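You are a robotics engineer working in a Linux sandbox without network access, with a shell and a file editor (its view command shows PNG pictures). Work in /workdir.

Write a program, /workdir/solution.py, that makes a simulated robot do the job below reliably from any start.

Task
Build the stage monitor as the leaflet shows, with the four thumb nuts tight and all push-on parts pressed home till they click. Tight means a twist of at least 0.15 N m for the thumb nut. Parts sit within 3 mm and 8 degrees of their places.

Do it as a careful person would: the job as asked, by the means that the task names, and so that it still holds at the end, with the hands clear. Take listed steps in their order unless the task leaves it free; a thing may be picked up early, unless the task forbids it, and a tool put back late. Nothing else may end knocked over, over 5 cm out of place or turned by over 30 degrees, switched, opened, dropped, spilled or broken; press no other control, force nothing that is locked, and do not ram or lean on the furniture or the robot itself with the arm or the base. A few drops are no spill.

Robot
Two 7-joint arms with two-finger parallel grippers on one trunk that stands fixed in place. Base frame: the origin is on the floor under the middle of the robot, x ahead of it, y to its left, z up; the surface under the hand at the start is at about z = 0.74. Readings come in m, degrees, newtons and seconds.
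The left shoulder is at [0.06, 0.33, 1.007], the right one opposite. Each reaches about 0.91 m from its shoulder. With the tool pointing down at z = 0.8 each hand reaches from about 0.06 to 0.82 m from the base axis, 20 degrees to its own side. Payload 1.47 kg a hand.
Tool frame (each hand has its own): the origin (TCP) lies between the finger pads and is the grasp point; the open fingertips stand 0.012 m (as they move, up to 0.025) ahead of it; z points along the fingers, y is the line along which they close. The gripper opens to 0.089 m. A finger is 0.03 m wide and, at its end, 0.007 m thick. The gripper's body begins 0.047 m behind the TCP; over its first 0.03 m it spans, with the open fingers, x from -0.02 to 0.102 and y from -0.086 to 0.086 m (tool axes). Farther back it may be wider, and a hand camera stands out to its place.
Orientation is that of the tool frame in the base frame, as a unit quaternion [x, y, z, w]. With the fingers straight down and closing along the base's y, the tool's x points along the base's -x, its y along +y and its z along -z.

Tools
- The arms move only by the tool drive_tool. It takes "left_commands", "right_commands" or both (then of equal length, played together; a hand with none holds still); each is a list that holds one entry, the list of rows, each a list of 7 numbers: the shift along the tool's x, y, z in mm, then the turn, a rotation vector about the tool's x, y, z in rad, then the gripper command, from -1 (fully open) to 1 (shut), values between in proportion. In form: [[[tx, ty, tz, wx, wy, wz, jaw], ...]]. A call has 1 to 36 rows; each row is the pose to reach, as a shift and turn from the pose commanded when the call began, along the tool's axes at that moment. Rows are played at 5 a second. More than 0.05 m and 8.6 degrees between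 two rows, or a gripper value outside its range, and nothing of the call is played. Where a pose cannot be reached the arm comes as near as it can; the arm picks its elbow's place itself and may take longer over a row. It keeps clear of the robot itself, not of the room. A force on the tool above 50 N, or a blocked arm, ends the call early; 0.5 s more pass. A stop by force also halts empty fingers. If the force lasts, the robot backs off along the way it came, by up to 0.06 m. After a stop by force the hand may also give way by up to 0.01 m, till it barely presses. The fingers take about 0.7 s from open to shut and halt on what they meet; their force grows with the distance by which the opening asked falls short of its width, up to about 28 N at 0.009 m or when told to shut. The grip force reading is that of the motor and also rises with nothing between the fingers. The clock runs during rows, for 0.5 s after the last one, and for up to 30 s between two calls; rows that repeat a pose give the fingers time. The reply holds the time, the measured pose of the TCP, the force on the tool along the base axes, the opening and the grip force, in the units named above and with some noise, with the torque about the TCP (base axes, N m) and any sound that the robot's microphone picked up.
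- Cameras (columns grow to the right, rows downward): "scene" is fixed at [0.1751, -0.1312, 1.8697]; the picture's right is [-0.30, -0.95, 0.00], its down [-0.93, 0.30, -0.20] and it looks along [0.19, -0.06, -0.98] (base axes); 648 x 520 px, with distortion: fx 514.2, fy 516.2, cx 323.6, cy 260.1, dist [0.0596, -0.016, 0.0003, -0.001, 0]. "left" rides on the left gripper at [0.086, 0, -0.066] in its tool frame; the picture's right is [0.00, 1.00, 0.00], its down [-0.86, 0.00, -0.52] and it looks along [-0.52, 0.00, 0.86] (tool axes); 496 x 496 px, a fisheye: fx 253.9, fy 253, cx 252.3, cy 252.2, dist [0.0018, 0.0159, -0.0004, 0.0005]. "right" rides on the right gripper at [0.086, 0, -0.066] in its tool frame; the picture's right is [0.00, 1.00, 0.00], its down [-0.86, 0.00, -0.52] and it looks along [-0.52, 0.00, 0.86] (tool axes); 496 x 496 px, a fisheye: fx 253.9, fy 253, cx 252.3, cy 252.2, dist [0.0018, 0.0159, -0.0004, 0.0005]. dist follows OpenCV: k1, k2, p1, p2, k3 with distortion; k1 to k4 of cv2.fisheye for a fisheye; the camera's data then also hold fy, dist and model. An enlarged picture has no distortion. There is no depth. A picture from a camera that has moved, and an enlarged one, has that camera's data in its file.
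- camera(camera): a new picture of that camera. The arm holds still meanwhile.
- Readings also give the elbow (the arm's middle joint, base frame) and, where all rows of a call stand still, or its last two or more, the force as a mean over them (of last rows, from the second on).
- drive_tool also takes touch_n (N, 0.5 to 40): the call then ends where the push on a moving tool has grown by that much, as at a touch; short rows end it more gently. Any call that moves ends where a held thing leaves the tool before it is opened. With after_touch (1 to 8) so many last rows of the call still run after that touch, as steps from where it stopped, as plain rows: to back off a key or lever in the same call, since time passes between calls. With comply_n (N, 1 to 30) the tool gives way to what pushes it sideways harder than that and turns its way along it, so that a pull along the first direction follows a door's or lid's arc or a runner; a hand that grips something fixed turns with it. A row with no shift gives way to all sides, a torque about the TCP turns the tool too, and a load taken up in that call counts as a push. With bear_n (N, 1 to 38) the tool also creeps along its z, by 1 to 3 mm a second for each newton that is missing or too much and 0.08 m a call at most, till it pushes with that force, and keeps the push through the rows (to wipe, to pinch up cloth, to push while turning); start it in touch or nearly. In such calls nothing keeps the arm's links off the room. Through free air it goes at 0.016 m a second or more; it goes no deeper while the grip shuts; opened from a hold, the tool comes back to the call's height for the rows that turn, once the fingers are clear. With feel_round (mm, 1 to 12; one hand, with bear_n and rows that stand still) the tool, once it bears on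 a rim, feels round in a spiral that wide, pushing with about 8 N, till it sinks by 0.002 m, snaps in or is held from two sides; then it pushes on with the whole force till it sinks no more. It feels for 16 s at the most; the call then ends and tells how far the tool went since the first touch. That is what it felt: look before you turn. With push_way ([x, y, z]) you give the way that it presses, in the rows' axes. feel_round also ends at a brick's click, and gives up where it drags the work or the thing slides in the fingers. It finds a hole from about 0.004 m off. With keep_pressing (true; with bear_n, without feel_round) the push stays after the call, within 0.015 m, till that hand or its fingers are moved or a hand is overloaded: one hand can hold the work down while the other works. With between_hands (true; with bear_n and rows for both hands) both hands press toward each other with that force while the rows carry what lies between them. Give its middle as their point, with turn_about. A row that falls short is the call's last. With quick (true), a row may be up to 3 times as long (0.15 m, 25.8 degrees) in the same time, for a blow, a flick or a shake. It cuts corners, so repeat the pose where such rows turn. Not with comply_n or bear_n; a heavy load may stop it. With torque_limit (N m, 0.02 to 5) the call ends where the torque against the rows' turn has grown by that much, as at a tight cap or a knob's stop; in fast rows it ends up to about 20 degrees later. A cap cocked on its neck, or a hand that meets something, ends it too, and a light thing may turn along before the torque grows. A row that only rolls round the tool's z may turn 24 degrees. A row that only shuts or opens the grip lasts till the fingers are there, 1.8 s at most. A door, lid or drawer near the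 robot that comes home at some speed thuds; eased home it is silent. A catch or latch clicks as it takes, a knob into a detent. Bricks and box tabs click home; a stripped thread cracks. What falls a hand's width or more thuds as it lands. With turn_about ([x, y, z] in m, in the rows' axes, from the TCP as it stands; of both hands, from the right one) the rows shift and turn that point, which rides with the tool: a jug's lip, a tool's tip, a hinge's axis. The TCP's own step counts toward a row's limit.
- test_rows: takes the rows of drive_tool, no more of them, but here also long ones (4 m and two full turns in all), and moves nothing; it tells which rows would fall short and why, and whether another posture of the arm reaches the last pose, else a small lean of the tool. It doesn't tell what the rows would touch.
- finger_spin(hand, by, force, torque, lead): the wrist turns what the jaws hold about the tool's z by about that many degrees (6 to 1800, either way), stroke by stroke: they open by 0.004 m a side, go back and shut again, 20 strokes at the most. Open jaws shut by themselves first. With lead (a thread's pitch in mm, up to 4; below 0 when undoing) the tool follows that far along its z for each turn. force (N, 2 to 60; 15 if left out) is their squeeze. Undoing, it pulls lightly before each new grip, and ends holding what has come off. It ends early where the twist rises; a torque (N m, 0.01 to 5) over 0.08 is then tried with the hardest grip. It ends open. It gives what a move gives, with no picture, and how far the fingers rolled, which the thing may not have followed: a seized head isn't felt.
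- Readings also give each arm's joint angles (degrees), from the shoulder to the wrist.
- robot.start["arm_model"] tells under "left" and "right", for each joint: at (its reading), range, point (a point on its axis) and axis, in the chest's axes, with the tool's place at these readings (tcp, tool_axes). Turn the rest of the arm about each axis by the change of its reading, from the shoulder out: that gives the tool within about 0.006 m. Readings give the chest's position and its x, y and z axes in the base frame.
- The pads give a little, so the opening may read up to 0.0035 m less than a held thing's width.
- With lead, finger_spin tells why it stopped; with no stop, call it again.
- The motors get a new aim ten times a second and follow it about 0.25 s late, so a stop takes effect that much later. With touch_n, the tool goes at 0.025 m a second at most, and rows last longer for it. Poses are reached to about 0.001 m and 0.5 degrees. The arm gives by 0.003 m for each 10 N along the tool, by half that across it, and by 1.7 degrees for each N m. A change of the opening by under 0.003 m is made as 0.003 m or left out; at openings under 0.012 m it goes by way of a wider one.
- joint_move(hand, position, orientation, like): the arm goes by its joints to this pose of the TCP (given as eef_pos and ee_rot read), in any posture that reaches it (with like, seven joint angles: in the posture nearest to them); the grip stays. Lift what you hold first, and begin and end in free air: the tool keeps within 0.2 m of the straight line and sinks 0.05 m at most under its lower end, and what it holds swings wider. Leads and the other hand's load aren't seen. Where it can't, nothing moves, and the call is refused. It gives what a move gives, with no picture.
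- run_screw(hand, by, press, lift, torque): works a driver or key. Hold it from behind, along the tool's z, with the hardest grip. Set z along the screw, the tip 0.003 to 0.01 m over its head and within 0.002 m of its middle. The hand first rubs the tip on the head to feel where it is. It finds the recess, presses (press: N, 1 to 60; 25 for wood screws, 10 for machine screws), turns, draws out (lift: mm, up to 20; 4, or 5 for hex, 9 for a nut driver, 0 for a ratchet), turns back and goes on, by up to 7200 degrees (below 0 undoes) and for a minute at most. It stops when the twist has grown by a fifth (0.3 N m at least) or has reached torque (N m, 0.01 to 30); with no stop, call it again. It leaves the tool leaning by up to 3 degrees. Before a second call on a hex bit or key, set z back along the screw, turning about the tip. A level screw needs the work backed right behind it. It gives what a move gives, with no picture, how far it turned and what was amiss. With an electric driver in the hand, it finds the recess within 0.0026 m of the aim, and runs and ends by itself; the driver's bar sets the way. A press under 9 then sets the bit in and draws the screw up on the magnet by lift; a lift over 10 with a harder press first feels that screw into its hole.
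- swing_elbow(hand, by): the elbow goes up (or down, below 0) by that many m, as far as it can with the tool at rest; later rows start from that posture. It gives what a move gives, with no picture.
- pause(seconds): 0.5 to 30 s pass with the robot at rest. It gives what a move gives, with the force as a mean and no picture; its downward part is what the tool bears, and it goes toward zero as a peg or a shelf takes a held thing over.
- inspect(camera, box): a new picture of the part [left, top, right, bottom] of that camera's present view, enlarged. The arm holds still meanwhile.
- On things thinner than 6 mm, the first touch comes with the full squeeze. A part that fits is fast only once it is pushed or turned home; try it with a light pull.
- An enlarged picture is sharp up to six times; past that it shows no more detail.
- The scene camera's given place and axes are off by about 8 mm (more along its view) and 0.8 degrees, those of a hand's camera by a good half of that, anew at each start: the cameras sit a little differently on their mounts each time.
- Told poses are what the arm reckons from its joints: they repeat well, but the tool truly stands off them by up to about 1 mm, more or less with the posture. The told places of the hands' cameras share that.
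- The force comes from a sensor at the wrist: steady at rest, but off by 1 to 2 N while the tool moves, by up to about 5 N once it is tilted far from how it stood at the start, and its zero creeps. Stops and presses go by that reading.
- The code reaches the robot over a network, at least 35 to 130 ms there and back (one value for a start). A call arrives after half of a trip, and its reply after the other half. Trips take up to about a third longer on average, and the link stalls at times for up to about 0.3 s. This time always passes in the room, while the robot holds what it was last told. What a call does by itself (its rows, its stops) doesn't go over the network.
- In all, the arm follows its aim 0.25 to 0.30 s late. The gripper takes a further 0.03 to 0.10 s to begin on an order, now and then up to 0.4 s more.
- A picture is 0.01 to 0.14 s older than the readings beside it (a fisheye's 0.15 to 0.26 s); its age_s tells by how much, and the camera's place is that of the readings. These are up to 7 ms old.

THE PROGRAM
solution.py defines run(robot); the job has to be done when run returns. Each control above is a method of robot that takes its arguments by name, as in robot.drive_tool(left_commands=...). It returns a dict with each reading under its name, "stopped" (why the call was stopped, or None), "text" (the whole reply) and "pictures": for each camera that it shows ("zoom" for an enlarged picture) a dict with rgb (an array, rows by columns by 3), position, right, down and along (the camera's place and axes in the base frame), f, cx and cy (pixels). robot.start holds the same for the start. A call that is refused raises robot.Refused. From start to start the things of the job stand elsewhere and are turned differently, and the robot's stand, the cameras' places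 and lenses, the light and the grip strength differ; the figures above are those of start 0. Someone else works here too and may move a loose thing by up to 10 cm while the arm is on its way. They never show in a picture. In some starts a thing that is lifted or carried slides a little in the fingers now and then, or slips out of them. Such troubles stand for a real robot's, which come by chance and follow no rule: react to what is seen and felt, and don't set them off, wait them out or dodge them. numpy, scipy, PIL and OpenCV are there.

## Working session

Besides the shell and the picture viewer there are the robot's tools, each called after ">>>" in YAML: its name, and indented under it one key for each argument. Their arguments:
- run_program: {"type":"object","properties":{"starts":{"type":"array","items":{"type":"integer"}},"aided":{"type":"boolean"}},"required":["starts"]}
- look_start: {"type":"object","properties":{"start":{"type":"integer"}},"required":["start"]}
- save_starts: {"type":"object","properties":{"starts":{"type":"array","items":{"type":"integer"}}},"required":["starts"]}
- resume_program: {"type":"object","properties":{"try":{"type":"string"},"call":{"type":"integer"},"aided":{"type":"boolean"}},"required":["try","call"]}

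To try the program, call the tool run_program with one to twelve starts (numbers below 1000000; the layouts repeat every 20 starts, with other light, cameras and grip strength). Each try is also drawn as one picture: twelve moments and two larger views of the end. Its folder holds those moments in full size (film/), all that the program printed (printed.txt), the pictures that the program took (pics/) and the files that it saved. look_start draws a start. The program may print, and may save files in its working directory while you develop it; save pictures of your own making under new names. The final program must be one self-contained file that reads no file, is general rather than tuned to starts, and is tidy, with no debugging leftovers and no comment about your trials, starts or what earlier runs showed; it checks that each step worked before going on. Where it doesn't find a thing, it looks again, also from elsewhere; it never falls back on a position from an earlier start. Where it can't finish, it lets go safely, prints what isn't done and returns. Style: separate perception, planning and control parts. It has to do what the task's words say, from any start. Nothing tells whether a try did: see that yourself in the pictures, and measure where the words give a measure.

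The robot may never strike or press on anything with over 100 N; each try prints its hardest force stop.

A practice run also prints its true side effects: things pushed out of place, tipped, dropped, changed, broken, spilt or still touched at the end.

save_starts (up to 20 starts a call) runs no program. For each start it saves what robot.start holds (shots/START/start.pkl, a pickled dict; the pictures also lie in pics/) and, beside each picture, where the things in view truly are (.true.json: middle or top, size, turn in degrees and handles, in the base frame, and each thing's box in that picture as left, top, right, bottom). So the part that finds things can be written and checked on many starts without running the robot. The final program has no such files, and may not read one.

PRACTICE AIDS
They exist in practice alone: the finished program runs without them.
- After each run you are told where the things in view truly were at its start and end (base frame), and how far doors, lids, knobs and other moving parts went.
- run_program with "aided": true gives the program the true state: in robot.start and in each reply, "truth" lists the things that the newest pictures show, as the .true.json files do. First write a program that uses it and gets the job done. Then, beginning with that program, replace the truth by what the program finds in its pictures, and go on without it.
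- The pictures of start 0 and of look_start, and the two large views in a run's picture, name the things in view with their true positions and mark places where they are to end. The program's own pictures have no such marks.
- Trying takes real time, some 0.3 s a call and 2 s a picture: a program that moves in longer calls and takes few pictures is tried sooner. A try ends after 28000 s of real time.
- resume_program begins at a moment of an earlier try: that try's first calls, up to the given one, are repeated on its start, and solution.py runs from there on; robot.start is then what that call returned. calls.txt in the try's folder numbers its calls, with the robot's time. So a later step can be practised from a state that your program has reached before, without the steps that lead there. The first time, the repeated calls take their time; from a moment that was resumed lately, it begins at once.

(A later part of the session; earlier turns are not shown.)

```bash
cd /workdir; cat src/g_job.py
```

```text
@dataclass
class Load:
    """A part in a hand: its pose in the tool's frame, and the move that it is on."""
    hand: Hand
    held: Pose
    move: Move

    @property
    def kind(self):
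        return self.move.thing.kind

    @property
    def thing(self):
        return Thing(self.kind, self.hand.pose @ self.held)

    @property
    def shape(self):
        return self.held(skin(self.kind.solid, 0.008))


class Carrier:
    """Takes loose parts up and puts them down, in their seats or elsewhere."""

    def __init__(self, crew, scout):
        self.crew, self.scout, self.bench, self.planner = crew, scout, crew.bench, crew.planner
        self.load, self.last_seen = None, None

    def fetch(self, kind, place):
        """Takes up a part of the kind in a grip that can bring it to its seat."""
        for _ in range(5):
            self.scout.find([kind], self.last_seen)
            things, seat = self.bench.of_kind(kind), self.bench.seat(place)
            if not things:
                raise Mishap("it is nowhere to be seen")
            if move := self.planner.to_seat(things, seat):
                return self.pick(move)
            for thing in things if kind is BAR else ():
                if moves := self.planner.relay(thing, seat):
                    self.pick(moves[0])
                    return self.hand_over(moves[1])
            self.rearrange(things, seat)
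        raise Mishap("it still lies awkwardly")

    def rearrange(self, things, seat):
        """Lays one of the things so that it is easier to take."""
        for thing in things:
            if move := self.planner.detour(thing, seat):
                self.pick(move)
                return self.set_down(move.aim, move.put.joints)
        for thing in things:
            if drag := self.planner.drag(thing):
                return self.draw_out(thing, *drag)
        self.last_seen = things[0].middle
        self.bench.forget(things[0])
        raise Mishap("no hand can get a grip on it")

    def sight(self, hand, thing, views):
        """The thing as a new look shows it, together with earlier views."""
        hand.look()
        views.append(hand.camera.close_up(thing))
        now = refine(thing, views, 4 * MM)
        if now.support < max(0.55 * thing.support, 0.3):
            raise Mishap("it is no longer where it was")
        return Thing(thing.kind, now.pose, thing.support)

    def close_in(self, thing, stance, gap, point):
        """Brings the hand just above its stance at a point of a loose thing, which it takes over.

        Gives the hand, the thing as it has seen it, and the tool's pose that follows from that.
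        """
        def tool_for(now):
            twist = now.pose.R @ thing.pose.R.T
            spin = turn_z(np.degrees(np.arctan2(twist[1, 0] - twist[0, 1], twist[0, 0] + twist[1, 1])))
            return Pose(now.pose(thing.pose.local(point)), spin) @ stance.tool.shifted(-point)

        self.last_seen, views = thing.middle, []
        hand = self.crew.approach(stance, gap)
        try:
            now = self.sight(hand, thing, views)
            clear = thing.top[2] - point[2] + thing.kind.depth + 0.012
            if self.crew.lower(hand, tool_for(now).shifted(UP * clear), stance.joints):
                raise Mishap("the hand met something on the way down")
            now = self.sight(hand, now, views)
        finally:
            self.bench.forget(thing)
        return hand, now, tool_for(now)

    def pick(self, move):
        hold = move.thing.pose(np.array(move.thing.kind.hold) * MM)
        hand, thing, tool = self.close_in(move.thing, move.pick, move.grip.gap, hold)
        if hand.feel(tool.shifted(UP * move.pick.lift), 5):
            if hand.pose.p[2] > tool.p[2] + 3.5 * MM:
                raise Mishap("the fingers met something on the way down")
            hand.glide(hand.pose.shifted(UP * MM))
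        self.grip(hand, thing, move)

    def draw_out(self, thing, stance, shift):
        """Sets the shut fingertips lightly on a thing and slides it along."""
        hand, thing, tool = self.close_in(thing, stance, 0, thing.top)
        if not hand.feel(tool.shifted(-UP * 4 * MM), 3, 1.5 * MM):
            raise Mishap("the fingertips missed it")
        hand.glide(hand.pose.shifted(-UP * 2 * MM))
        hand.feel(hand.aim.shifted(shift), 15)
        self.last_seen = thing.middle + shift
        hand.glide(hand.pose.shifted(UP * 0.01))

    def grip(self, hand, thing, move):
        hand.set_gap(0)
        if not hand.holds(thing.kind):
            hand.set_gap(move.grip.gap)
            raise Mishap("the fingers did not close on it")
        held, planned = hand.pose.inverse() @ thing.pose, move.pick.tool.inverse() @ move.thing.pose
        hold = np.array(thing.kind.hold) * MM
        self.load = Load(hand, held.shifted((0, (planned(hold) - held(hold))[1], 0)), move)

    def lower(self, pose, joints):
        """Takes the load to that pose; tells whether it touched something on the way down."""
        load = self.load
        touched = self.crew.lower(load.hand, pose @ load.held.inverse(), joints, load.shape)
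        self.check_load()
        return touched

    def check_load(self):
        if not self.load.hand.holds(self.load.kind):
            raise Mishap("it slipped out of the fingers")

    def sight_load(self, spread):
        """Takes anew how the load sits in the fingers, from where the hand has just looked."""
        load, thing = self.load, self.load.thing
        view = load.hand.camera.close_up(thing)
        pivot = load.hand.pose @ Pose((0, 0, fingertip(load.kind.width) - load.kind.depth))
        now = adjust(thing, [view], pivot, spread, 3 * MM)
        if now.support < 0.5:
            slid = best(adjust(Thing(load.kind, thing.pose.shifted(-UP * slide * MM)), [view], pivot,
                               np.multiply(spread, 2), 5 * MM) for slide in (0, 3, 6))
            now = slid if slid.support > now.support + 0.1 else now
        if now.support < 0.3:
            raise Mishap("it has shifted in the fingers")
        load.held = load.hand.pose.inverse() @ now.pose

    def let_go(self):
        load, self.load = self.load, None
        self.last_seen = load.thing.middle
        load.hand.set_gap(load.move.grip.gap)

    def set_down(self, pose, joints):
        """Lays the load down at that pose, or on whatever it meets above it."""
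        if not self.lower(pose.shifted(UP * 0.012), joints):
            self.load.hand.feel(self.load.hand.aim.shifted(-UP * 0.016), 4)
        self.let_go()

    def put_back(self):
        """Empties the hand: a part that it still holds goes back to where it lay."""
        if self.load and not self.load.hand.holds(self.load.kind):
            self.let_go()
        if load := self.load:
            pose, joints = load.move.thing.pose, load.move.pick.joints
            if pose.p[2] > SWING_HEIGHT:
                pose, joints = self.planner.spare_place(load.hand.side, load.thing, load.held)
            self.crew.call(load.hand.side)
            self.set_down(pose, joints)

    def hand_over(self, move):
        """Holds up the bar that is in one hand, and takes it with the other."""
        giver, hand = self.load, self.crew.hands[move.pick.side]
        self.crew.carry(giver.hand, giver.move.put.tool, giver.move.put.joints, giver.shape)
        self.check_load()
        giver.hand.look()
        self.sight_load((3, 1, 1, 10, 3, 1))
        giver.hand.glide(giver.move.aim @ giver.held.inverse())
        standoff, thing, views = move.pick.tool @ Pose((0, 0, -0.09)), giver.thing, []
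        hand.parked = False
        hand.set_gap(move.grip.gap)
        hand.swing(standoff, move.pick.joints)
        try:
            for back in (0.03, 0):
                hand.look()
                views.append(hand.camera.close_up(thing))
                thing = adjust(thing, views, move.pick.tool, (3, 3, 3, 4, 2, 2), 4 * MM)
                if hand.feel(thing.pose @ move.grip.tool @ Pose((0, 0, -back)), 5, 5 * MM):
                    raise Mishap("the taking hand met something")
            self.grip(hand, thing, move)
        except Mishap:
            hand.glide(standoff)
            raise
        giver.hand.set_gap(giver.move.grip.gap)
        giver.hand.glide(giver.hand.aim @ Pose((0, 0, -0.07)))
        self.crew.call(hand.side)

    def insert(self, place):
        """Lets the load down into its seat and lets go."""
        load, bench = self.load, self.bench
        hand, kind, put = load.hand, load.kind, load.move.put
        aim = bench.cabinet.inverse() @ load.move.aim
        for attempt in range(5):
            if self.lower((bench.cabinet @ aim).shifted(UP * (kind.entry + 0.006)), put.joints):
                hand.glide(hand.pose.shifted(UP * 0.01))
            if not bench.sight_cabinet(hand.look(), bench.seat(place).p, [load.thing]):
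                raise Mishap("the cabinet is not where it was")
            self.sight_load((2, 1, 1, 1.5, 4, 3))
            tool = bench.cabinet @ aim @ load.held.inverse()
            enough = tool.p[2] + min(max(put.lift, kind.proud) + (2.5 + attempt) * MM, kind.play)
            hand.glide(tool.shifted(UP * (kind.entry + 0.003)))
            hand.feel(tool.shifted(UP * (put.lift - 1.5 * MM)), 4, 2 * MM)
            if hand.pose.p[2] > enough and (attempt or kind is not GASKET):
                hand.feel_round(8, 3 * MM)
            self.check_load()
            if hand.pose.p[2] < enough:
                return self.let_go()
            hand.glide(hand.pose.at_height(tool.p[2] + kind.entry + 0.006))
        raise Mishap("it does not go into its seat")


class Builder:
    """Works through the leaflet: has each part put in its seat, fastens it and checks it."""

    TRIES = 9
    NUT_TORQUE, NUT_PITCH = 0.22, 0.8  # N m, and mm a turn
    PUSHES = (22, 38, None)  # N

    def __init__(self, robot):
        self.bench = Bench()
        self.crew = Crew(robot, self.bench)
        self.scout, self.planner = Scout(self.crew), self.crew.planner
        self.carrier = Carrier(self.crew, self.scout)
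        self.to_do = [(kind, place) for kind in LEAFLET_ORDER for place in kind.seats]
        self.clicks_before = 0

    def build(self):
        if not self.persist("looking round", self.scout.get_bearings):
            return
        for step in list(self.to_do):
            if self.persist(step[0].name, self.fit, *step):
                self.to_do.remove(step)
            elif step not in self.bench.built:
                return

    def persist(self, name, task, *step):
        """Tries a task, each time a little differently, till it works; tells whether it did."""
        for attempt in range(self.TRIES):
            self.planner.daring = 0.5 * attempt
            try:
                if attempt:
                    self.recover(step)
                task(*step)
                return True
            except Mishap as mishap:
                print(f"{name}: {mishap}")
        return False

    def recover(self, step):
        """Frees the hands after a mishap, and finds out whether the step's part is in its seat."""
        self.carrier.put_back()
        self.crew.back_off(self.crew.working)
        if step in self.bench.built and not self.scout.confirm(*step):
            self.bench.built.remove(step)
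        elif self.bench.cabinet_lost:
            self.scout.find_cabinet()

    def fit(self, kind, place):
        if (kind, place) not in self.bench.built:
            self.carrier.fetch(kind, place)
            self.clicks_before = self.crew.clicks
            self.carrier.insert(place)
            self.bench.built.append((kind, place))
        if kind.press_gap is not None:
            self.fasten(kind, place)
        self.crew.rise(self.crew.working)
        self.examine(kind, place)

    def examine(self, kind, place):
        hand = self.crew.working
        if not (self.bench.sight_cabinet(hand.look(), self.bench.seat(place).p)
                and self.bench.shows_seated(hand.camera, kind, place)):
            raise Mishap("it is not to be seen in its seat")

    def fasten(self, kind, place):
        """Screws or presses home the part that stands in its seat, and gauges it by touch.

        A nut gets a second turn from a new grip, at the height that the gauge gives.
        """
        stance, seat = self.planner.pressing(kind, place, self.crew.working.side), self.bench.seat(place)
        hand = self.crew.approach(stance, kind.press_gap)
        self.examine(kind, place)
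        home = stance.tool.shifted(self.bench.seat(place).p - seat.p)
        self.crew.carry(hand, home.shifted(UP * (kind.play + 0.01)), stance.joints)
        proud = self.gauge(hand, home)
        for _ in range(2 if kind is NUT else 1):
            if kind is NUT:
                self.tighten(hand, home.shifted(UP * proud))
            else:
                self.press(hand)
            hand.glide(hand.pose.at_height(home.p[2] + proud + 5 * MM))
            home = hand.aim.at_height(home.p[2])
            hand.set_gap(kind.press_gap)
            proud = self.gauge(hand, home)
        if kind is not NUT and self.crew.clicks == self.clicks_before:
            raise Mishap("it did not click")
        if proud > 3 * MM:
            raise Mishap(f"it stands {proud / MM:.0f} mm too high")

    def gauge(self, hand, home):
        """How far above the pose home the fingertips touch what is under them."""
        if not hand.feel(hand.aim.at_height(home.p[2] - 5 * MM), 4, 2 * MM):
            raise Mishap("the fingertips do not find it")
        return hand.pose.p[2] - home.p[2]

    def press(self, hand):
        """Pushes harder and harder till the part has clicked."""
        for force in self.PUSHES:
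            hand.push_down(force)
            if self.crew.clicks > self.clicks_before:
                return

    def tighten(self, hand, top):
        """Runs a nut down and tightens it; at top the shut fingertips touch it."""
        hand.glide(top.shifted(UP * 5 * MM))
        hand.set_gap(NUT.width + 0.01)
        tool = top.shifted(-UP * 6 * MM)
        if hand.feel(tool, 5) and hand.pose.p[2] > tool.p[2] + 3 * MM:
            raise Mishap("the fingers do not get round it")
        if not any(hand.screw(self.NUT_TORQUE, self.NUT_PITCH) for _ in range(4)):
            raise Mishap("it turns without getting tight")

    def stand_clear(self):
        for hand in self.crew.hands.values():
            self.crew.rise(hand)


def run(robot):
    builder = Builder(robot)
    builder.build()
    builder.persist("letting go", builder.stand_clear)
    for kind, place in builder.to_do:
        state = "in its seat but not shown to be fast" if (kind, place) in builder.bench.built else "not fitted"
        print(f"Not done: the {kind.name} at {place[:2]} mm on the cabinet is {state}.")
```

```bash
cd /workdir; cat src/e_hand.py src/f_scout.py
```

```text
# ======================================================================================
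# Control
# ======================================================================================

class Hand:
    """Moves one arm and its gripper, and keeps their latest readings."""

    def __init__(self, robot, side):
        self.robot, self.side = robot, side
        self.arm, self.camera = Arm(robot.start, side), Camera(robot, side)
        self.jaw, self.clicks, self.parked = -1.0, 0, False
        self.read(robot.start)
        self.aim = self.pose  # the pose that was last commanded

    def read(self, reply):
        self.pose = Pose(reply[f"{self.side}_eef_pos"],
                         Rotation.from_quat(reply[f"{self.side}_ee_rot"]).as_matrix())
        self.joints = np.array(reply[f"{self.side}_joint angles"])
        self.gap = reply[f"{self.side}_finger_gap"]
        self.clicks += sum(text.count("snap") for text in reply["text"].splitlines()
                           if text.startswith("heard"))

    def order(self, control, aim, **arguments):
        """Calls a control that leads to aim, if that is known; tells why it stopped early, if so."""
        try:
            reply = getattr(self.robot, control)(**arguments)
        except self.robot.Refused as refusal:
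            raise Mishap(f"the {self.side} arm refused a move: {refusal}") from refusal
        self.read(reply)
        stopped = reply["stopped"] or ("out of reach" if "out of reach" in reply["text"] else "")
        self.aim = self.pose if stopped or aim is None else aim
        return stopped

    def drive(self, poses, **options):
        """Goes through the poses; tells why it stopped early, if so."""
        for first in range(0, len(poses), 36):
            batch = poses[first:first + 36]
            steps = [self.aim.inverse() @ pose for pose in batch]
            rows = [[*(step.p / MM).tolist(), *Rotation.from_matrix(step.R).as_rotvec().tolist(),
                     self.jaw] for step in steps]
            if stopped := self.order("drive_tool", None if "bear_n" in options else batch[-1],
                                     **{f"{self.side}_commands": [rows]}, **options):
                return stopped
        return ""

    def expect(self, stopped, *reasons):
        """Tells whether a move stopped early for one of the reasons; any other is a mishap."""
        if stopped and not any(reason in stopped for reason in reasons):
            raise Mishap(f"the {self.side} hand's move ended early: {stopped}")
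        return bool(stopped)

    def follow(self, poses):
        """Goes through the poses in free air and comes to rest."""
        self.expect(self.drive([*poses, poses[-1]]))
        if np.linalg.norm(self.pose.p - poses[-1].p) > 6 * MM:
            self.aim = self.pose
            raise Mishap(f"the {self.side} hand fell short of its aim")

    def glide(self, goal, step=0.03):
        self.follow(line(self.aim, goal, step))

    def swing(self, goal, joints):
        self.expect(self.order("joint_move", goal, hand=self.side, like=joints.tolist(),
                               position=goal.p.tolist(),
                               orientation=Rotation.from_matrix(goal.R).as_quat().tolist()))

    def feel(self, goal, force, step=3 * MM):
        """Moves toward the goal till it is there or pushes with the force; tells if it touched."""
        stopped = self.drive([*line(self.aim, goal, step), goal], touch_n=force)
        return self.expect(stopped, "changed by as much", "passed its limit")

    def feel_round(self, force, radius):
        """Bears down and circles till the load drops into its hole."""
        self.drive([self.aim] * 3, bear_n=force, feel_round=radius / MM,
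                   push_way=(-UP @ self.aim.R).tolist())

    def push_down(self, force):
        """Pushes slowly up to the force or, with None, up to the arm's own limit of 50 N."""
        poses = [self.aim.shifted(-UP * depth) for depth in np.linspace(0, 0.045, 36)]
        stopped = self.drive(poses, **({"touch_n": force} if force else {}))
        self.expect(stopped, "changed by as much", "passed its limit", "blocked")

    def set_gap(self, gap):
        self.jaw = float(np.clip(1 - 2 * gap / FULL_GAP, -1, 1))
        self.drive([self.aim] * 2)

    def holds(self, kind):
        return self.jaw == 1 and abs(self.gap - kind.width + MM) < 3.5 * MM

    def screw(self, torque, pitch):
        """Turns what is between the fingers clockwise for a while; tells if the torque was reached."""
        stopped = self.order("finger_spin", None, hand=self.side, by=1800, force=15, torque=torque,
                             lead=pitch)
        self.jaw = float(np.clip(1 - 2 * self.gap / FULL_GAP, -1, 1))
        return self.expect(stopped, "torque asked")

    def look(self):
        self.order("pause", self.aim, seconds=0.5)
        return self.camera.glance(self.pose, self.gap)

    @property
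    def shape(self):
        return hand_shape(round(self.gap, 3))

    @property
    def is_low(self):
        return self.pose(self.shape)[:, 2].min() < SWING_HEIGHT - 0.01


class Crew:
    """Both hands; moves them about the bench, one at a time."""

    def __init__(self, robot, bench):
        self.bench = bench
        self.hands = {side: Hand(robot, side) for side in TRAYS}
        self.planner = Planner({side: hand.arm for side, hand in self.hands.items()}, bench)
        self.working = self.hands["right"]

    @property
    def clicks(self):
        return sum(hand.clicks for hand in self.hands.values())

    def call(self, side):
        """The hand of that side, with the other one out of its way."""
        for hand in self.hands.values():
            if hand.side != side and not hand.parked:
                self.swing(hand, *self.planner.parking(hand.side))
                hand.parked = True
        self.working = self.hands[side]
        self.working.parked = False
        return self.working

    def carry(self, hand, goal, joints, load=()):
        """Goes to the goal over whatever is in the way; load holds points of what the hand holds."""
        shape = np.vstack([hand.shape, np.reshape(load, (-1, 3))])
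        hand.follow(self.planner.route(hand.side, hand.aim, hand.joints, goal, joints, shape))

    def lower(self, hand, goal, joints, load=()):
        """Like carry, but feels its way down at the end; tells whether it touched something."""
        self.carry(hand, goal.shifted(UP * 0.03), joints, load)
        return hand.feel(goal, 8, 5 * MM)

    def rise(self, hand):
        if hand.is_low:
            self.carry(hand, *self.planner.gate(hand.side, hand.aim, round(hand.gap, 3)))

    def back_off(self, hand):
        """Draws a hand gently out of what it has met: upward, or else back along its fingers."""
        for way in (UP, -hand.pose.axis):
            if not hand.is_low or not hand.feel(hand.pose.shifted(way * 0.04), 15, 5 * MM):
                return

    def swing(self, hand, goal, joints):
        self.rise(hand)
        hand.swing(goal, joints)

    def approach(self, stance, gap):
        """Brings the empty hand well above the stance, with that opening."""
        hand = self.call(stance.side)
        self.rise(hand)
        hand.set_gap(gap)
        hand.swing(*self.planner.gate(stance.side, stance.tool, gap))
        return hand

    def look_at(self, target, heading, height, side=None):
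        """A camera after a look down on the target, or None if no arm can get there."""
        for side in [side] if side else self.planner.sides(target):
            if vantage := self.planner.vantage(side, target, heading, height):
                hand = self.call(side)
                self.swing(hand, *vantage)
                hand.look()
                return hand.camera
        return None

    def look_round(self, target, count):
        """Yields a camera after each of so many close looks at the target from different sides."""
        cameras = (self.look_at(target, heading, max(target[2] + 0.15, 0.955))
                   for heading in (180, 60, -60, 120, -120, 0))
        return itertools.islice(filter(None, cameras), count)


# ======================================================================================
# The job
# ======================================================================================

class Scout:
    """Sends the hands' cameras round the table to find what is on it."""

    # In the base frame: x, y, the tool's heading and the hand.
    OVERVIEWS = [(0.5, -0.25, 180, "right"), (0.45, -0.2, -90, "right"), (0.5, 0.1, 180, "left"),
                 (0.45, -0.5, 180, "right")]
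    # Over the cabinet: the way along it, the tool's heading and its height.
    CALIBRATION_VIEWS = [(0, 180, 1.05), (-0.07, -90, 0.98), (0.05, 0, 1.05), (0.07, 90, 0.98),
                         (-0.05, -135, 1.0)]
    # From a tray's middle: ahead, away from the cabinet, the tool's heading and its height.
    TRAY_VIEWS = [(0, 0.03, 180, 1.05), (0, 0, 0, 1.0), (-0.1, 0.15, 180, 1.0), (0.1, 0.15, 180, 1.0),
                  (0.14, -0.1, 180, 1.0), (-0.14, -0.1, 90, 1.0), (0, 0, -90, 0.96)]
    # From the cabinet's middle: ahead, to the left and the tool's heading.
    CABINET_VIEWS = [(0, 0, 180), (0, 0, 0), (-0.15, -0.07, 180), (-0.15, 0.07, 180),
                     (0.15, -0.05, -90), (0.15, 0.05, 90)]

    def __init__(self, crew):
        self.crew, self.bench = crew, crew.bench
        self.calibrated = set()

    def get_bearings(self):
        """Finds the cabinet, calibrates both cameras on it, and finds the trays and the parts."""
        for side in TRAYS:
            if side not in self.calibrated:
                if not self.calibrated:
                    self.find_cabinet()
                self.calibrate(side)
                self.survey_tray(side, self.TRAY_VIEWS[0], thorough=False)
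        self.find(SEARCH_ORDER)

    def find_cabinet(self):
        bench, known = self.bench, self.bench.cabinet
        for x, y, heading, side in self.OVERVIEWS:
            centre = np.array([x, y, CABINET_TOP])
            camera = self.crew.look_at(centre, heading, 1.1, side)
            guesses = match(CABINET, camera.wide, centre, 0.22, 0.2 if bench.built else 0.35) if camera else []
            for guess in guesses[:3]:
                bench.cabinet = guess.pose
                if not self.calibrated:
                    bench.area = Thing(WORK_AREA, guess.pose)
                    return
                if (abs(wrap(guess.pose.heading - known.heading)) < 60
                        and bench.sight_cabinet(camera.wide, guess.pose.p)):
                    return
                bench.cabinet = known
        raise Mishap("the cabinet is not to be seen")

    def calibrate(self, side):
        """Learns how the camera sits on its mount, and where the cabinet is, from several sides."""
        bench, hand, wides, views = self.bench, self.crew.call(side), [], []
        hand.set_gap(0)
        hand.camera.mount = np.zeros(6)
        for along, heading, height in self.CALIBRATION_VIEWS:
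            if camera := self.crew.look_at(bench.cabinet((0, along, 0)), heading, height, side):
                if not wides:
                    camera.gains = camera.wide.gains = colour_gains(camera.wide, bench.cabinet)
                wides.append(camera.wide)
                views += [camera.zoom(bench.cabinet((0, y, 0)), 0.11) for y in (-0.075, 0.075)]
        mount, cabinet, support = calibrate(views, bench.cabinet, 2 * MM if self.calibrated else 10 * MM)
        if np.median(support) < 0.4:
            self.calibrated.clear()
            raise Mishap(f"the {side} camera does not show the cabinet clearly")
        hand.camera.mount, bench.cabinet = mount, cabinet
        bench.leaflet = bench.leaflet or find_leaflet(wides, cabinet)
        self.calibrated.add(side)

    def find(self, kinds, near=None):
        """Looks round till no part of these kinds is missing, in the likeliest places first."""
        def missing(side=None):
            return any(self.bench.missing(kind) for kind in kinds if side in (None, kind.side))

        for heading in (180, 0):
            if near is not None and missing():
                level = self.bench.level(near)
                self.survey(np.r_[near[:2], level], heading, level + 0.25)
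        views = self.TRAY_VIEWS if near is not None else [*self.TRAY_VIEWS[1:], self.TRAY_VIEWS[0]]
        skipped = []
        for side, view in itertools.product(TRAYS, views):
            if missing(side):
                self.survey_tray(side, view)
            else:
                skipped.append((side, view))
        for x, y, heading in self.CABINET_VIEWS:
            if missing():
                target = self.bench.cabinet((x, y, 0))
                self.survey(np.r_[target[:2], self.bench.level(target)], heading, 1.05)
        for side, view in skipped:
            if missing():
                self.survey_tray(side, view)
        self.bench.phantoms.clear()

    def survey_tray(self, side, view, thorough=True):
        bench, outward = self.bench, 1 if side == "left" else -1
        ahead, away, heading, height = view
        tray = bench.trays.get(TRAYS[side])
        middle = tray.pose.p if tray else bench.area.pose((0, 0.3 * outward, 0))
        target = np.array([middle[0] + ahead, middle[1] + away * outward, TRAY_FLOOR])
        if camera := self.crew.look_at(target, heading, height, side):
            if tray is None or view is self.TRAY_VIEWS[0]:
                bench.find_tray(camera, TRAYS[side], middle)
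            self.search(camera, target, thorough)

    def survey(self, target, heading, height):
        if camera := self.crew.look_at(target, heading, height):
            self.search(camera, target, thorough=True)

    def search(self, camera, target, thorough):
        """Searches the camera's view round the target for what is missing.

        A thorough search also takes in the cabinet's top, fallen things and the other side's kinds.
        """
        bench, centres = self.bench, [np.r_[target[:2], TRAY_FLOOR]]
        if thorough and np.linalg.norm((target - bench.cabinet.p)[:2]) < 0.25:
            centres.append(bench.cabinet.at_height(CABINET_TOP).p)
        bench.check(camera)
        for kind, centre in itertools.product(SEARCH_ORDER, centres):
            if thorough or kind.side == camera.side:
                bench.search(camera, kind, centre, thorough)
        doubts, bench.doubts, wide = bench.doubts, [], camera.wide
        for doubt in sorted(doubts, key=lambda doubt: -doubt.support):
            if bench.missing(doubt.kind) and not any(clash(doubt, thing, wide) for thing in bench.loose):
                self.study(doubt, wide)

    def study(self, doubt, wide):
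        """Takes in a thing that one view suggests, if close looks from three sides bear it out."""
        views = [camera.close_up(doubt) for camera in self.crew.look_round(doubt.middle, 3)]
        thing = triangulate(doubt, views, self.bench.level(doubt.middle)) if views else doubt
        if thing.support > thing.kind.least_support:
            self.bench.admit(thing, wide)
        else:
            self.bench.phantoms.append(replace(doubt, support=0))

    def confirm(self, kind, place):
        """Whether a look from one side or another shows the part in its seat."""
        for _ in range(2):
            sighted = False
            for camera in self.crew.look_round(self.bench.seat(place).p, 3):
                sighted |= self.bench.sight_cabinet(camera.wide, self.bench.seat(place).p)
                if self.bench.shows_seated(camera, kind, place):
                    return True
            if sighted:
                break
            self.find_cabinet()
        return False
```

```bash
cd /workdir; cat src/c3_bench.py src/d1_kin.py; cat dev/probe.py dev/rv.py dev/t_plan.py dev/build.sh
```

```text
class Camera:
    """The camera of one hand, with what has been learnt about its mount and its colours."""

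    def __init__(self, robot, side):
        self.robot, self.side = robot, side
        self.mount, self.gains = np.zeros(6), np.ones(3)
        self.wide = None

    def glance(self, tool, gap):
        picture = self.robot.camera(camera=self.side)["pictures"][self.side]
        self.wide = View(picture, tool, gap, self.mount, self.gains)
        return self.wide

    def zoom(self, point, half):
        """An enlarged view of a ball round the point, from where the last glance was taken."""
        wide, edge = self.wide, len(self.wide.rgb)
        seen = wide.camera.local(point)
        pixels = wide.pixels(seen + ring(half / MM, 0) @ turn_onto(UP, unit(seen)).T)
        radius = np.clip(np.ptp(pixels, axis=0).max() / 2, 0.07 * edge, 0.36 * edge)
        centre = np.clip((pixels.min(0) + pixels.max(0)) / 2, radius, edge - radius)
        box = [int(value) for value in (*(centre - radius), *(centre + radius))]
        picture = self.robot.inspect(camera=self.side, box=box)["pictures"]["zoom"]
        return View(picture, wide.tool, wide.gap, self.mount, self.gains)

    def close_up(self, thing):
        return self.zoom(thing.middle, thing.kind.size + 0.015)


FAINT_SUPPORT, AMPLE_SUPPORT = 0.35, 0.75


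def clash(a, b, view):
    """Whether two things lay claim to the same spot of a picture."""
    def within(thing, other):
        core = view.project(thing.pose(thing.kind.core))
        return any(beyond_hull(view.project(piece), core) < 0 for piece in other.pieces)

    return (a.kind is b.kind or a.kind.size <= b.kind.size) and within(a, b) or (
        (a.kind is b.kind or b.kind.size < a.kind.size) and within(b, a))


class Bench:
    """What is known of the table: the cabinet, the leaflet, the trays and the parts."""

    def __init__(self):
        self.cabinet, self.leaflet, self.area = None, None, None
        self.cabinet_lost = False  # the last look did not show it where it was
        self.trays = {}
        self.loose = []
        self.doubts = []  # loose things that are still to be seen from other sides
        self.phantoms = []  # what other sides did not bear out
        self.built = []  # the kind and seat of each part that is in place

    def seat(self, place):
        return self.cabinet @ Pose(np.array(place) * MM)

    @property
    def fitted(self):
        return [Thing(kind, self.seat(place)) for kind, place in self.built]

    @property
    def tall(self):
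        return [Thing(CABINET, self.cabinet), *filter(None, [self.leaflet])]

    def pieces(self, without=None):
        if self.cabinet is None:
            return []
        things = [*self.tall, *self.trays.values(), *self.loose, *self.fitted]
        return [self.area.pose(KEEP_OUT),
                *(piece for thing in things if thing is not without for piece in thing.pieces)]

    def of_kind(self, kind):
        return [thing for thing in self.loose if thing.kind is kind]

    def missing(self, kind):
        return kind.count - sum(thing.kind is kind for thing in self.loose + self.fitted)

    def forget(self, thing):
        self.loose = [other for other in self.loose if other is not thing]

    def level(self, point):
        """The height of the surface under a point."""
        if Thing(CABINET, self.cabinet).covers(point):
            return CABINET_TOP
        tray = self.trays.get(TRAYS["left" if self.cabinet.local(point)[1] > 0 else "right"])
        return TRAY_FLOOR if tray is None or tray.covers(point) else TABLE

    def sight_cabinet(self, view, point, in_front=()):
        """Takes the cabinet's pose anew, so that it agrees with this camera round the point.

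        Tells whether the view bears it out.
        """
        level = Pose(self.cabinet.at_height(CABINET_TOP).p, turn_z(self.cabinet.heading))
        hiding = [level.local(piece) for thing in (*self.fitted, *in_front) for piece in thing.pieces]
        shown = replace(CABINET, patches=[replace(patch, behind=hiding) for patch in CABINET.patches])
        near, far = (adjust(Thing(shown, level), [view], Pose(point), spread, reach * MM)
                     for spread, reach in (((2, 2, 1, 0, 0, 0.5), 3), ((8, 8, 1, 0, 0, 3), 16)))
        now = far if far.support > near.support + 0.03 else near
        self.cabinet_lost = now.support < 0.45
        if not self.cabinet_lost:
            self.cabinet = now.pose
        return not self.cabinet_lost

    def shows_seated(self, camera, kind, place):
        """Whether a close view shows the part straight in its seat, if not yet home."""
        seat = self.seat(place)
        view = camera.close_up(Thing(kind, seat))
        starts = [Thing(kind.seated, seat.shifted(UP * rise))
                  for rise in np.arange(0, kind.play + 5 * MM, 2.5 * MM)]
        fits = [adjust(start, [view], Pose(start.middle), (1, 1, 1.5, 1, 1, 1), 3 * MM) for start in starts]

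        def offset(thing):
            return seat.local(thing.middle) - kind.middle

        fit = max(fits, key=lambda thing: thing.support - np.hypot(*offset(thing)[:2]) / 0.02)
        return (fit.support > kind.least_support and fit.tilt < 6
                and np.hypot(*offset(fit)[:2]) < 3.5 * MM and offset(fit)[2] < kind.play + MM)

    def in_plain_view(self, thing, view):
        """Whether the thing is in the work area, near enough, and hidden by nothing large."""
        middle, seen = thing.middle, view.camera.local(thing.middle)
        ray = np.linspace(middle, view.camera.p, 80)
        hidden = any(other.covers(ray[ray[:, 2] < other.top[2]]).any() for other in self.tall
                     if other.kind is LEAFLET or middle[2] < CABINET_TOP - 0.03)
        return (self.area.covers(middle) and not hidden
                and angle_between(middle - view.camera.p, -UP) < 48
                and view.frames(view.pixels(seen)) and view.unhidden(seen, 0.01))

    def find_tray(self, camera, kind, centre):
        guesses = match(kind, camera.wide, np.r_[centre[:2], TABLE], 0.14, 0.3)[:3]
        if guesses:
            view = camera.close_up(guesses[0])
            tray = best(refine(guess, [view], 0.008, rise=0.5) for guess in guesses)
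            if tray.support > 0.25:
                self.trays[kind] = tray

    def check(self, camera):
        """Forgets the loose things that are no longer where they were."""
        for thing in self.loose:
            if self.in_plain_view(thing, camera.wide):
                now = refine(thing, [camera.close_up(thing)], 4 * MM, rise=1)
                if now.support < 0.5 * thing.support:
                    self.forget(thing)

    def search_racks(self, camera):
        """A bar can only stand upright in its rack."""
        for tray in self.trays.values():
            for seat in tray.kind.seats:
                guess = Thing(BAR, tray.pose @ Pose(np.array(seat) * MM))
                if self.missing(BAR) and self.in_plain_view(guess, camera.wide):
                    view = camera.close_up(guess)
                    thing = best(refine(Thing(BAR, guess.pose @ Pose((0, aside * MM, 0))), [view],
                                        2 * MM, rise=1) for aside in (0, -2, 2, -4, 4))
                    if thing.support > 0.6:
                        self.admit(thing, camera.wide)

    def search(self, camera, kind, centre, thorough):
        """Looks for missing things of the kind on the level of centre, in the squares round it."""
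        if kind is BAR:
            self.search_racks(camera)
        if not self.missing(kind):
            return
        half, wide, rests = 0.125, camera.wide, [*kind.rests, *kind.tumbles * thorough]
        guesses = [guess for x, y in itertools.product((-half, half), repeat=2)
                   for guess in match(kind, wide, centre + (x, y, 0), half, 0.3, rests)]
        on_top = centre[2] > CABINET_TOP - 0.01
        looks, tried, faint = self.missing(kind) + 5, [], []
        for guess in sorted(guesses, key=lambda guess: -guess.support):
            if len(tried) == looks or not self.missing(kind):
                break
            known = [thing for thing in self.loose + self.fitted + self.phantoms
                     if thing.kind is kind or thing.support > AMPLE_SUPPORT
                     and (thing.kind.size < 0.05 or not on_top)]
            level = self.level(guess.pose(kind.core))
            if ((level == CABINET_TOP) == on_top and self.in_plain_view(guess, wide)
                    and not any(clash(guess, other, wide) for other in known + tried)):
                tried.append(guess)
                for thing in identify(kind, camera.close_up(guess), guess.middle, level, rests)[:1]:
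                    if thing.support > AMPLE_SUPPORT and not thorough:
                        self.admit(thing, wide)
                    elif thing.support > FAINT_SUPPORT:
                        faint.append(thing)
        self.doubts += sorted(faint, key=lambda thing: -thing.support)[:self.missing(kind) + 1]

    def admit(self, thing, view):
        """Takes the thing in, in place of any that explain the same spot less well."""
        rivals = [other for other in self.loose if clash(thing, other, view)]
        if self.missing(thing.kind) and all(other.support < thing.support - 0.1 for other in rivals):
            self.loose = [other for other in self.loose if other not in rivals] + [thing]


# ======================================================================================
# Planning
# ======================================================================================

SWING_HEIGHT = CABINET_TOP + 0.08  # an empty hand stays above this when it moves by its joints
MEETING = (0.42, 0.0, 0.98)  # where one hand passes a thing to the other


class Mishap(Exception):
    """A step did not go as planned."""


class Arm:
    """The joint chain of one arm, to foresee which poses it reaches and in what posture."""

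    def __init__(self, start, side):
        model = start["arm_model"][side]
        chest = Pose(start["chest position"], np.transpose(start["chest axes"]))
        self.side, self.mirror = side, 1 if side == "right" else -1
        self.rest, self.limits = np.array(model["at"]), np.array(model["range"])
        self.points, self.axes = chest(model["point"]), unit(model["axis"]) @ chest.R.T
        axes = Rotation.from_matrix(np.transpose(model["tool_axes"])).as_matrix()
        self.tool = chest @ Pose(model["tcp"], axes)
        self.shoulder = self.points[0]

    def forward(self, joints):
        """For rows of joint angles: the tool's place and axes, and each joint's point and axis."""
        R, p, points, axes = np.tile(np.eye(3), (len(joints), 1, 1)), 0, [], []
        for point, axis, angles in zip(self.points, self.axes, np.radians(joints - self.rest).T):
            points.append(R @ point + p)
            axes.append(R @ axis)
            K = np.cross(np.eye(3), axis)
            R = R @ (np.eye(3) + np.multiply.outer(np.sin(angles), K)
                     + np.multiply.outer(1 - np.cos(angles), K @ K))
            p = points[-1] - R @ point
        return R @ self.tool.p + p, R @ self.tool.R, np.stack(points, 1), np.stack(axes, 1)

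    def solve(self, places, turns, joints):
        """Joint angles near the given ones, the third kept, for rows of tool poses; else NaN."""
        joints, free, open_rows = joints.copy(), [0, 1, 3, 4, 5, 6], np.arange(len(joints))
        for _ in range(25):
            p, R, points, axes = self.forward(joints[open_rows])
            twists = Rotation.from_matrix(turns[open_rows] @ R.transpose(0, 2, 1)).as_rotvec()
            errors = np.c_[places[open_rows] - p, 0.3 * twists]
            J = np.dstack([np.cross(axes, p[:, None] - points), 0.3 * axes])[:, free]
            steps = np.degrees(np.linalg.solve(J @ J.transpose(0, 2, 1) + 1e-4 * np.eye(6),
                                               J @ errors[..., None])[..., 0])
            steps *= 25 / np.maximum(abs(steps).max(1, keepdims=True), 25)
            joints[np.ix_(open_rows, free)] += steps
            open_rows = open_rows[np.linalg.norm(errors, axis=1) > 3e-4]
            if not len(open_rows):
                break
        joints[open_rows] = np.nan
        return wrap(joints)

    def strain(self, joints):
        """0 for an easy posture, more near the joints' limits or a straight elbow, or infinite."""
        room = np.minimum(joints - self.limits[:, 0], self.limits[:, 1] - joints)
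        room[:, 3] = np.minimum(room[:, 3], (joints[:, 3] - 20) / 2)
        room = room.min(1)
        strain = np.maximum(30 - room, 0) ** 2 / 200 + abs(joints[:, 2]) / 45
        return np.where(room > 5, strain, np.inf)

    def postures(self, poses):
        """For each tool pose the easiest joint angles, and their strain."""
        swivels = np.array([0, -25, 25, -50, 50])
        places = np.repeat([pose.p for pose in poses], len(swivels), 0)
        turns = np.repeat([pose.R for pose in poses], len(swivels), 0)
        reach = places - 0.25 * turns[:, :, 2] - self.shoulder
        level = turns[:, :, 0] - turns[:, :, 2] * turns[:, 2:, 0] / (turns[:, 2:, 2] - 1.001)
        joints = np.tile([0.0, 0, 0, 110, 0, 70, 0], (len(places), 1))
        joints[:, 2] = np.tile(swivels, len(poses))
        joints[:, 0] = self.mirror * bearing(reach.T) - joints[:, 2]
        joints[:, 6] = wrap(self.mirror * (bearing(reach.T) - bearing(level.T)))
        joints = self.solve(places, turns, joints)
        strain = self.strain(joints).reshape(len(poses), -1)
        return joints[np.arange(len(poses)) * len(swivels) + strain.argmin(1)], strain.min(1)

    def easiest(self, poses):
        """The first of the poses, or a much easier later one, with its joint angles; or None."""
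        if not poses:
            return None
        joints, strain = self.postures(poses)
        choice = np.argmin(strain + np.arange(len(poses)))
        return (poses[choice], joints[choice]) if np.isfinite(strain[choice]) else None




# ---------------------------------------------------------------- dev probes
import base64 as _b64
def _f(v,n=1): return '['+' '.join('%.*f'%(n,x) for x in v)+']'
def _pp(P): return (P.p.copy(),P.R.copy())
def _wrap(owner,name,after=None,before=None):
    f=owner[name] if isinstance(owner,dict) else getattr(owner,name)
    def g(*a,**k):
        if before: before(*a,**k)
        t=_tm.process_time();r=f(*a,**k);_wrap.dt=_tm.process_time()-t
        if after: after(r,*a,**k)
        return r
    if isinstance(owner,dict): owner[name]=g
    else: setattr(owner,name,g)
def _viewinit(r,v,picture,tool,gap,mount,gains):
    v.n=Logged.me.n;note('view',tool=_pp(tool),gap=gap,mount=np.array(mount),gains=np.array(gains))
_wrap(View,'__init__',_viewinit)
_last=[]
def _adj(r,thing,views,pivot,spread,reach):
    import sys
    k=2
    while sys._getframe(k).f_code.co_name in('refine','<listcomp>','<genexpr>','best','g'): k+=1
    who=sys._getframe(k).f_code.co_name
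    if who!='triangulate': note('adjust',who=who,kind=thing.kind.name,views=[v.n for v in views],a=_pp(thing.pose),b=_pp(r.pose),pivot=_pp(pivot),spread=spread,reach=reach,support=r.support)
    _last.append(r)
    if who in('identify','check','search_racks','triangulate','shows_seated','find_tray'): return
    x=pivot.inverse()@r.pose@thing.pose.inverse()@pivot
    say(who,thing.kind.name,[v.n for v in views],'s%.2f'%r.support,_f(x.p*1e3),_f(Rotation.from_matrix(x.R).as_rotvec(degrees=True)),'at',_f(r.middle*1e3),'t%.0f'%r.tilt)
_wrap(globals(),'adjust',_adj)
def _seated(r,b,c,kind,place):
    off=lambda t:b.seat(place).local(t.middle)-kind.middle
    t=max(_last,key=lambda t:t.support-np.hypot(*off(t)[:2])/.02);say('seated',kind.name,Logged.me.n,r,'s%.2f'%t.support,_f(off(t)*1e3),'t%.1f'%t.tilt)
_wrap(Bench,'shows_seated',_seated,lambda *a:_last.clear())
_td=lambda t:'%s %s t%.0f s%.2f'%(t.kind.name,_f(t.middle*1e3,0),t.tilt,t.support)
def _tri(r,t,views,level):
    say('study',_td(t),[v.n for v in views],'->',_td(r),'%.1fs'%_wrap.dt);note('study',kind=t.kind.name,a=_pp(t.pose),b=_pp(r.pose),views=[v.n for v in views],level=level,support=r.support)
_wrap(globals(),'triangulate',_tri)
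_wrap(Bench,'admit',before=lambda b,t,v:b.built and say('admit',_td(t)))
_wrap(globals(),'calibrate',lambda r,*a:say('calib',_f(r[0][:3]*1e3),_f(np.degrees(r[0][3:]),2),_f(r[1].p*1e3),'%.2f'%r[1].heading,_f(r[2],2)))
_wrap(globals(),'find_leaflet',lambda r,*a:say('board',r and (_f(r.pose.p,3),round(r.pose.heading))))
_wrap(Scout,'search',lambda r,s,c,centre,thorough:say('search',_f(centre,2),'%.0fs'%_wrap.dt,'missing',[k.name for k in SEARCH_ORDER if s.bench.missing(k)],'weak',[_td(t) for t in s.bench.loose if t.support<.65]))
def _desc(m):
    return '%s %s t%.0f c%.1f(g%.1f p%.1f u%.1f) gap%.0f h%.0f/%.0f t%.0f/%.0f lift%.1f'%(m.pick.side[0],_f(m.thing.middle*1e3,0),m.thing.tilt,m.cost,m.grip.cost,m.pick.cost,m.put.cost,m.grip.gap*1e3,m.pick.tool.heading,m.put.tool.heading,angle_between(m.pick.tool.axis,-UP),angle_between(m.put.tool.axis,-UP),m.put.lift*1e3)
_wrap(Carrier,'pick',before=lambda s,m:say('PICK',_desc(m)))
_wrap(Carrier,'draw_out',before=lambda s,t,st,sh:say('DRAG',_td(t),_f(sh*1e3),'h%.0f'%st.tool.heading,_f((st.tool.p-t.top)*1e3)))
_wrap(Carrier,'set_down',before=lambda s,p,j:say('SETDOWN',_f(p.p*1e3)))
def _state(s):
    b=s.bench
    return dict(cab=_pp(b.cabinet),area=_pp(b.area.pose),things=[(t.kind.name,*_pp(t.pose),t.support) for t in [*b.trays.values(),*b.loose]],leaflet=b.leaflet and _pp(b.leaflet.pose),built=[(k.name,p) for k,p in b.built],
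      hands={n:(h.camera.mount,h.camera.gains,h.jaw,h.parked) for n,h in s.crew.hands.items()})
def _fit(s,kind,place): say('====',kind.name,place,'call',Logged.me.n,'t %.0f'%Logged.me.t);note('state',**_state(s));Logged.me.save(False)
_wrap(Builder,'fit',before=_fit)
_wrap(Builder,'gauge',lambda r,s,h,home:say('gauge %.1f'%(r*1e3),'clicks',s.crew.clicks-s.clicks_before))
def _feel(r,h,goal,force,step=0): 
    if r or force<8: say('   feel',force,'short %.1f'%((h.pose.p[2]-goal.p[2])*1e3),'side',_f((h.pose.p-goal.p)[:2]*1e3),'T' if r else '')
_wrap(Hand,'feel',_feel)
def _letgo(c):
    say('LETGO',_td(c.load.thing),'above aim %.1f'%((c.load.thing.pose.p[2]-c.load.move.aim.p[2])*1e3))
_wrap(Carrier,'let_go',before=_letgo)
RESUME=None
def _restore(scout):
    st=_pk.loads(_b64.b64decode(RESUME));b=scout.bench;K={k.name:k for k in [*LEAFLET_ORDER,*TRAYS.values()]}
    b.cabinet=Pose(*st['cab']);b.area=Thing(WORK_AREA,Pose(*st['area']));b.leaflet=st['leaflet'] and Thing(LEAFLET,Pose(*st['leaflet']));b.built=[(K[n],p) for n,p in st['built']]
    for n,p,R,s in st['things']:
        t=Thing(K[n],Pose(p,R),s)
        if 'tray' in n: b.trays[t.kind]=t
        else: b.loose.append(t)
    for n,(m,g,j,p) in st['hands'].items():
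        h=scout.crew.hands[n];h.camera.mount,h.camera.gains,h.jaw,h.parked=m,g,j,p
    scout.calibrated=set(TRAYS);done=list(b.built)
    f=Builder.fit
    Builder.fit=lambda s,k,p:None if (k,p) in done else f(s,k,p)
_gb=Scout.get_bearings
Scout.get_bearings=lambda s:_restore(s) if RESUME else _gb(s)
from data import *
from sol import *
import sol
from mont import mont
KINDS={k.name:k for k in [*LEAFLET_ORDER,*TRAYS.values(),CABINET]}
class RV(Run):
    def __init__(s,d):
        super().__init__(d if '/' in d else '/workdir/runs/'+d);s.vn={n:k for n,t,k in s.notes if t=='view'};s.adj=[(n,k) for n,t,k in s.notes if t=='adjust']
    def view(s,n,mount=None,gains=None):
        k=s.vn[n];return View(s.pic(n),Pose(*k['tool']),k['gap'],k['mount'] if mount is None else mount,k['gains'] if gains is None else gains)
    def state(s,n):
        st=[k for m,t,k in s.notes if t=='state' and m<=n][-1];return st
    def bench(s,n):
        st=s.state(n);b=Bench();b.cabinet=Pose(*st['cab']);b.area=Thing(WORK_AREA,Pose(*st.get('area',st['cab'])));b.leaflet=st.get('leaflet') and Thing(LEAFLET,Pose(*st['leaflet']));b.built=[(KINDS[n],p) for n,p in st['built']]
        for n,p,R,su in st['things']:
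            t=Thing(KINDS[n],Pose(p,R),su)
            if 'tray' in n: b.trays[t.kind]=t
            else: b.loose.append(t)
        return b
    def planner(s,b): return Planner({h:Arm(s.log[0][2],h) for h in('left','right')},b)
def ov(v,things,up=1):
    im=np.uint8(np.clip(v.rgb*v.gains,0,255))[...,::-1];im=cv2.resize(im,None,fx=up,fy=up)
    for t,c in things:
        for p in t.kind.looks(t.pose):
            P,_=outline(p.pieces,t.pose.local(v.camera.p),1.2e-3,p.behind)
            for u in (v.project(t.pose(P))+.5)*up-.5: cv2.circle(im,tuple(np.int32(np.clip(u,-9e3,9e3)*8)),6,c,-1,shift=3)
    return im
def showadj(r,n,who=None,up=1):
    out=[]
    for m,k in r.adj:
        if m==n and (who is None or who==k['who']):
            K=KINDS[k['kind']];out.append(ov(r.view(k['views'][-1]),[(Thing(K,Pose(*k['a'])),(0,0,255)),(Thing(K,Pose(*k['b'])),(0,255,0))],up))
    return out
def grid(ims,cols,path='/tmp/a.png',size=None):
    if size: ims=[cv2.resize(i,(size,size),interpolation=cv2.INTER_AREA) for i in ims]
    ims=list(ims)+[ims[0]*0]*(-len(ims)%cols);cv2.imwrite(path,np.vstack([np.hstack(ims[i:i+cols]) for i in range(0,len(ims),cols)]))
from fake import *
from sol import *
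import pickle,sys,time
np.set_printoptions(suppress=True,precision=2,linewidth=170)
KINDS={k.name:k for k in [*LEAFLET_ORDER,*TRAYS.values()]}
B=pickle.load(open('benches.pkl','rb'))
def load(k):
    p,R,things=B[k];b=Bench();b.cabinet=Pose(p,R);b.area=Thing(WORK_AREA,b.cabinet)
    r=survey(k);m,p,R,g=cal[k]['right'];b.leaflet=find_leaflet([View(r.pic(n),Pose(),.0889,m*0,g) if 0 else OV(r.pic(n),.0889,m*0,g) for n in r.tagged('calib','right')[:5]],b.cabinet)
    for n,p,R,s in things:
        t=Thing(KINDS[n],Pose(p,R),s)
        if 'tray' in n: b.trays[t.kind]=t
        else: b.loose.append(t)
    st=pickle.load(open('/workdir/shots/%d/start.pkl'%k,'rb'))
    return b,Planner({s:Arm(st,s) for s in('left','right')},b)
from draw import View as OV
def desc(m):
    g=m.grip
    return '%s c%.1f(g%.1f p%.1f u%.1f) gap%.0f h%.0f/%.0f t%.0f/%.0f lift%.1f'%(m.pick.side[0],m.cost,g.cost,m.pick.cost,m.put.cost,g.gap*1e3,m.pick.tool.heading,m.put.tool.heading,angle_between(m.pick.tool.axis,-UP),angle_between(m.put.tool.axis,-UP),m.put.lift*1e3)
def one(k):
    b,P=load(k);out=[];T0=time.time()
    for kind in LEAFLET_ORDER:
        for seat in kind.seats:
            goal=b.seat(seat)
            ts=b.of_kind(kind)
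            if not ts: continue
            t0=time.time();tag='';t=ts[0]
            for it in range(3):
                ts=b.of_kind(kind);t=ts[0]
                best=P.to_seat(ts,goal)
                if not best and kind is BAR:
                    r=P.relay(t,goal);best=r and r[0];tag+='RELAY '
                if best: break
                if m:=P.detour(t,goal): tag+='DETOUR(%s) '%desc(m);t.pose=m.aim
                elif d:=P.drag(t): tag+='DRAG(%s ax%s h%.0f off%s) '%(d[1]*1e3,t.pose.axis,d[0].tool.heading,(d[0].tool.p-t.top)[:2]*1e3);t.pose=t.pose.shifted(d[1])
                else: break
            t=best.thing if best else ts[0]
            dt=time.time()-t0
            b.forget(t);b.built.append((kind,seat))
            pr=''
            if kind.press_gap is not None:
                s=P.pressing(kind,seat,best.pick.side if best else 'right');pr='press %s %.1f'%(s.side[0],s.cost)
                if s.cost>1.5: tag+='P '
            if not best or best.cost>2.5 or dt>6 or tag or V: out.append('  %s tilt%.0f %s%s %.1fs %s'%(kind.name,t.tilt,tag,desc(best) if best else 'NONE',dt,pr))
    print(k,'%.0fs\n'%(time.time()-T0)+'\n'.join(out),flush=True)
V=len(sys.argv)==2
if __name__=='__main__':
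    import multiprocessing as mp
    cv2.setNumThreads(1)
    mp.Pool(2).map(one,list(map(int,sys.argv[1:])) or range(20),1)
#!/bin/bash
# usage: build.sh [extra files...]  -> solution.py with dev logging
cd /workdir; cat src/*.py "$@" dev/wrap.py > solution.py; cat src/*.py > dev/sol.py; python3 -c "import ast;ast.parse(open('solution.py').read())"
```

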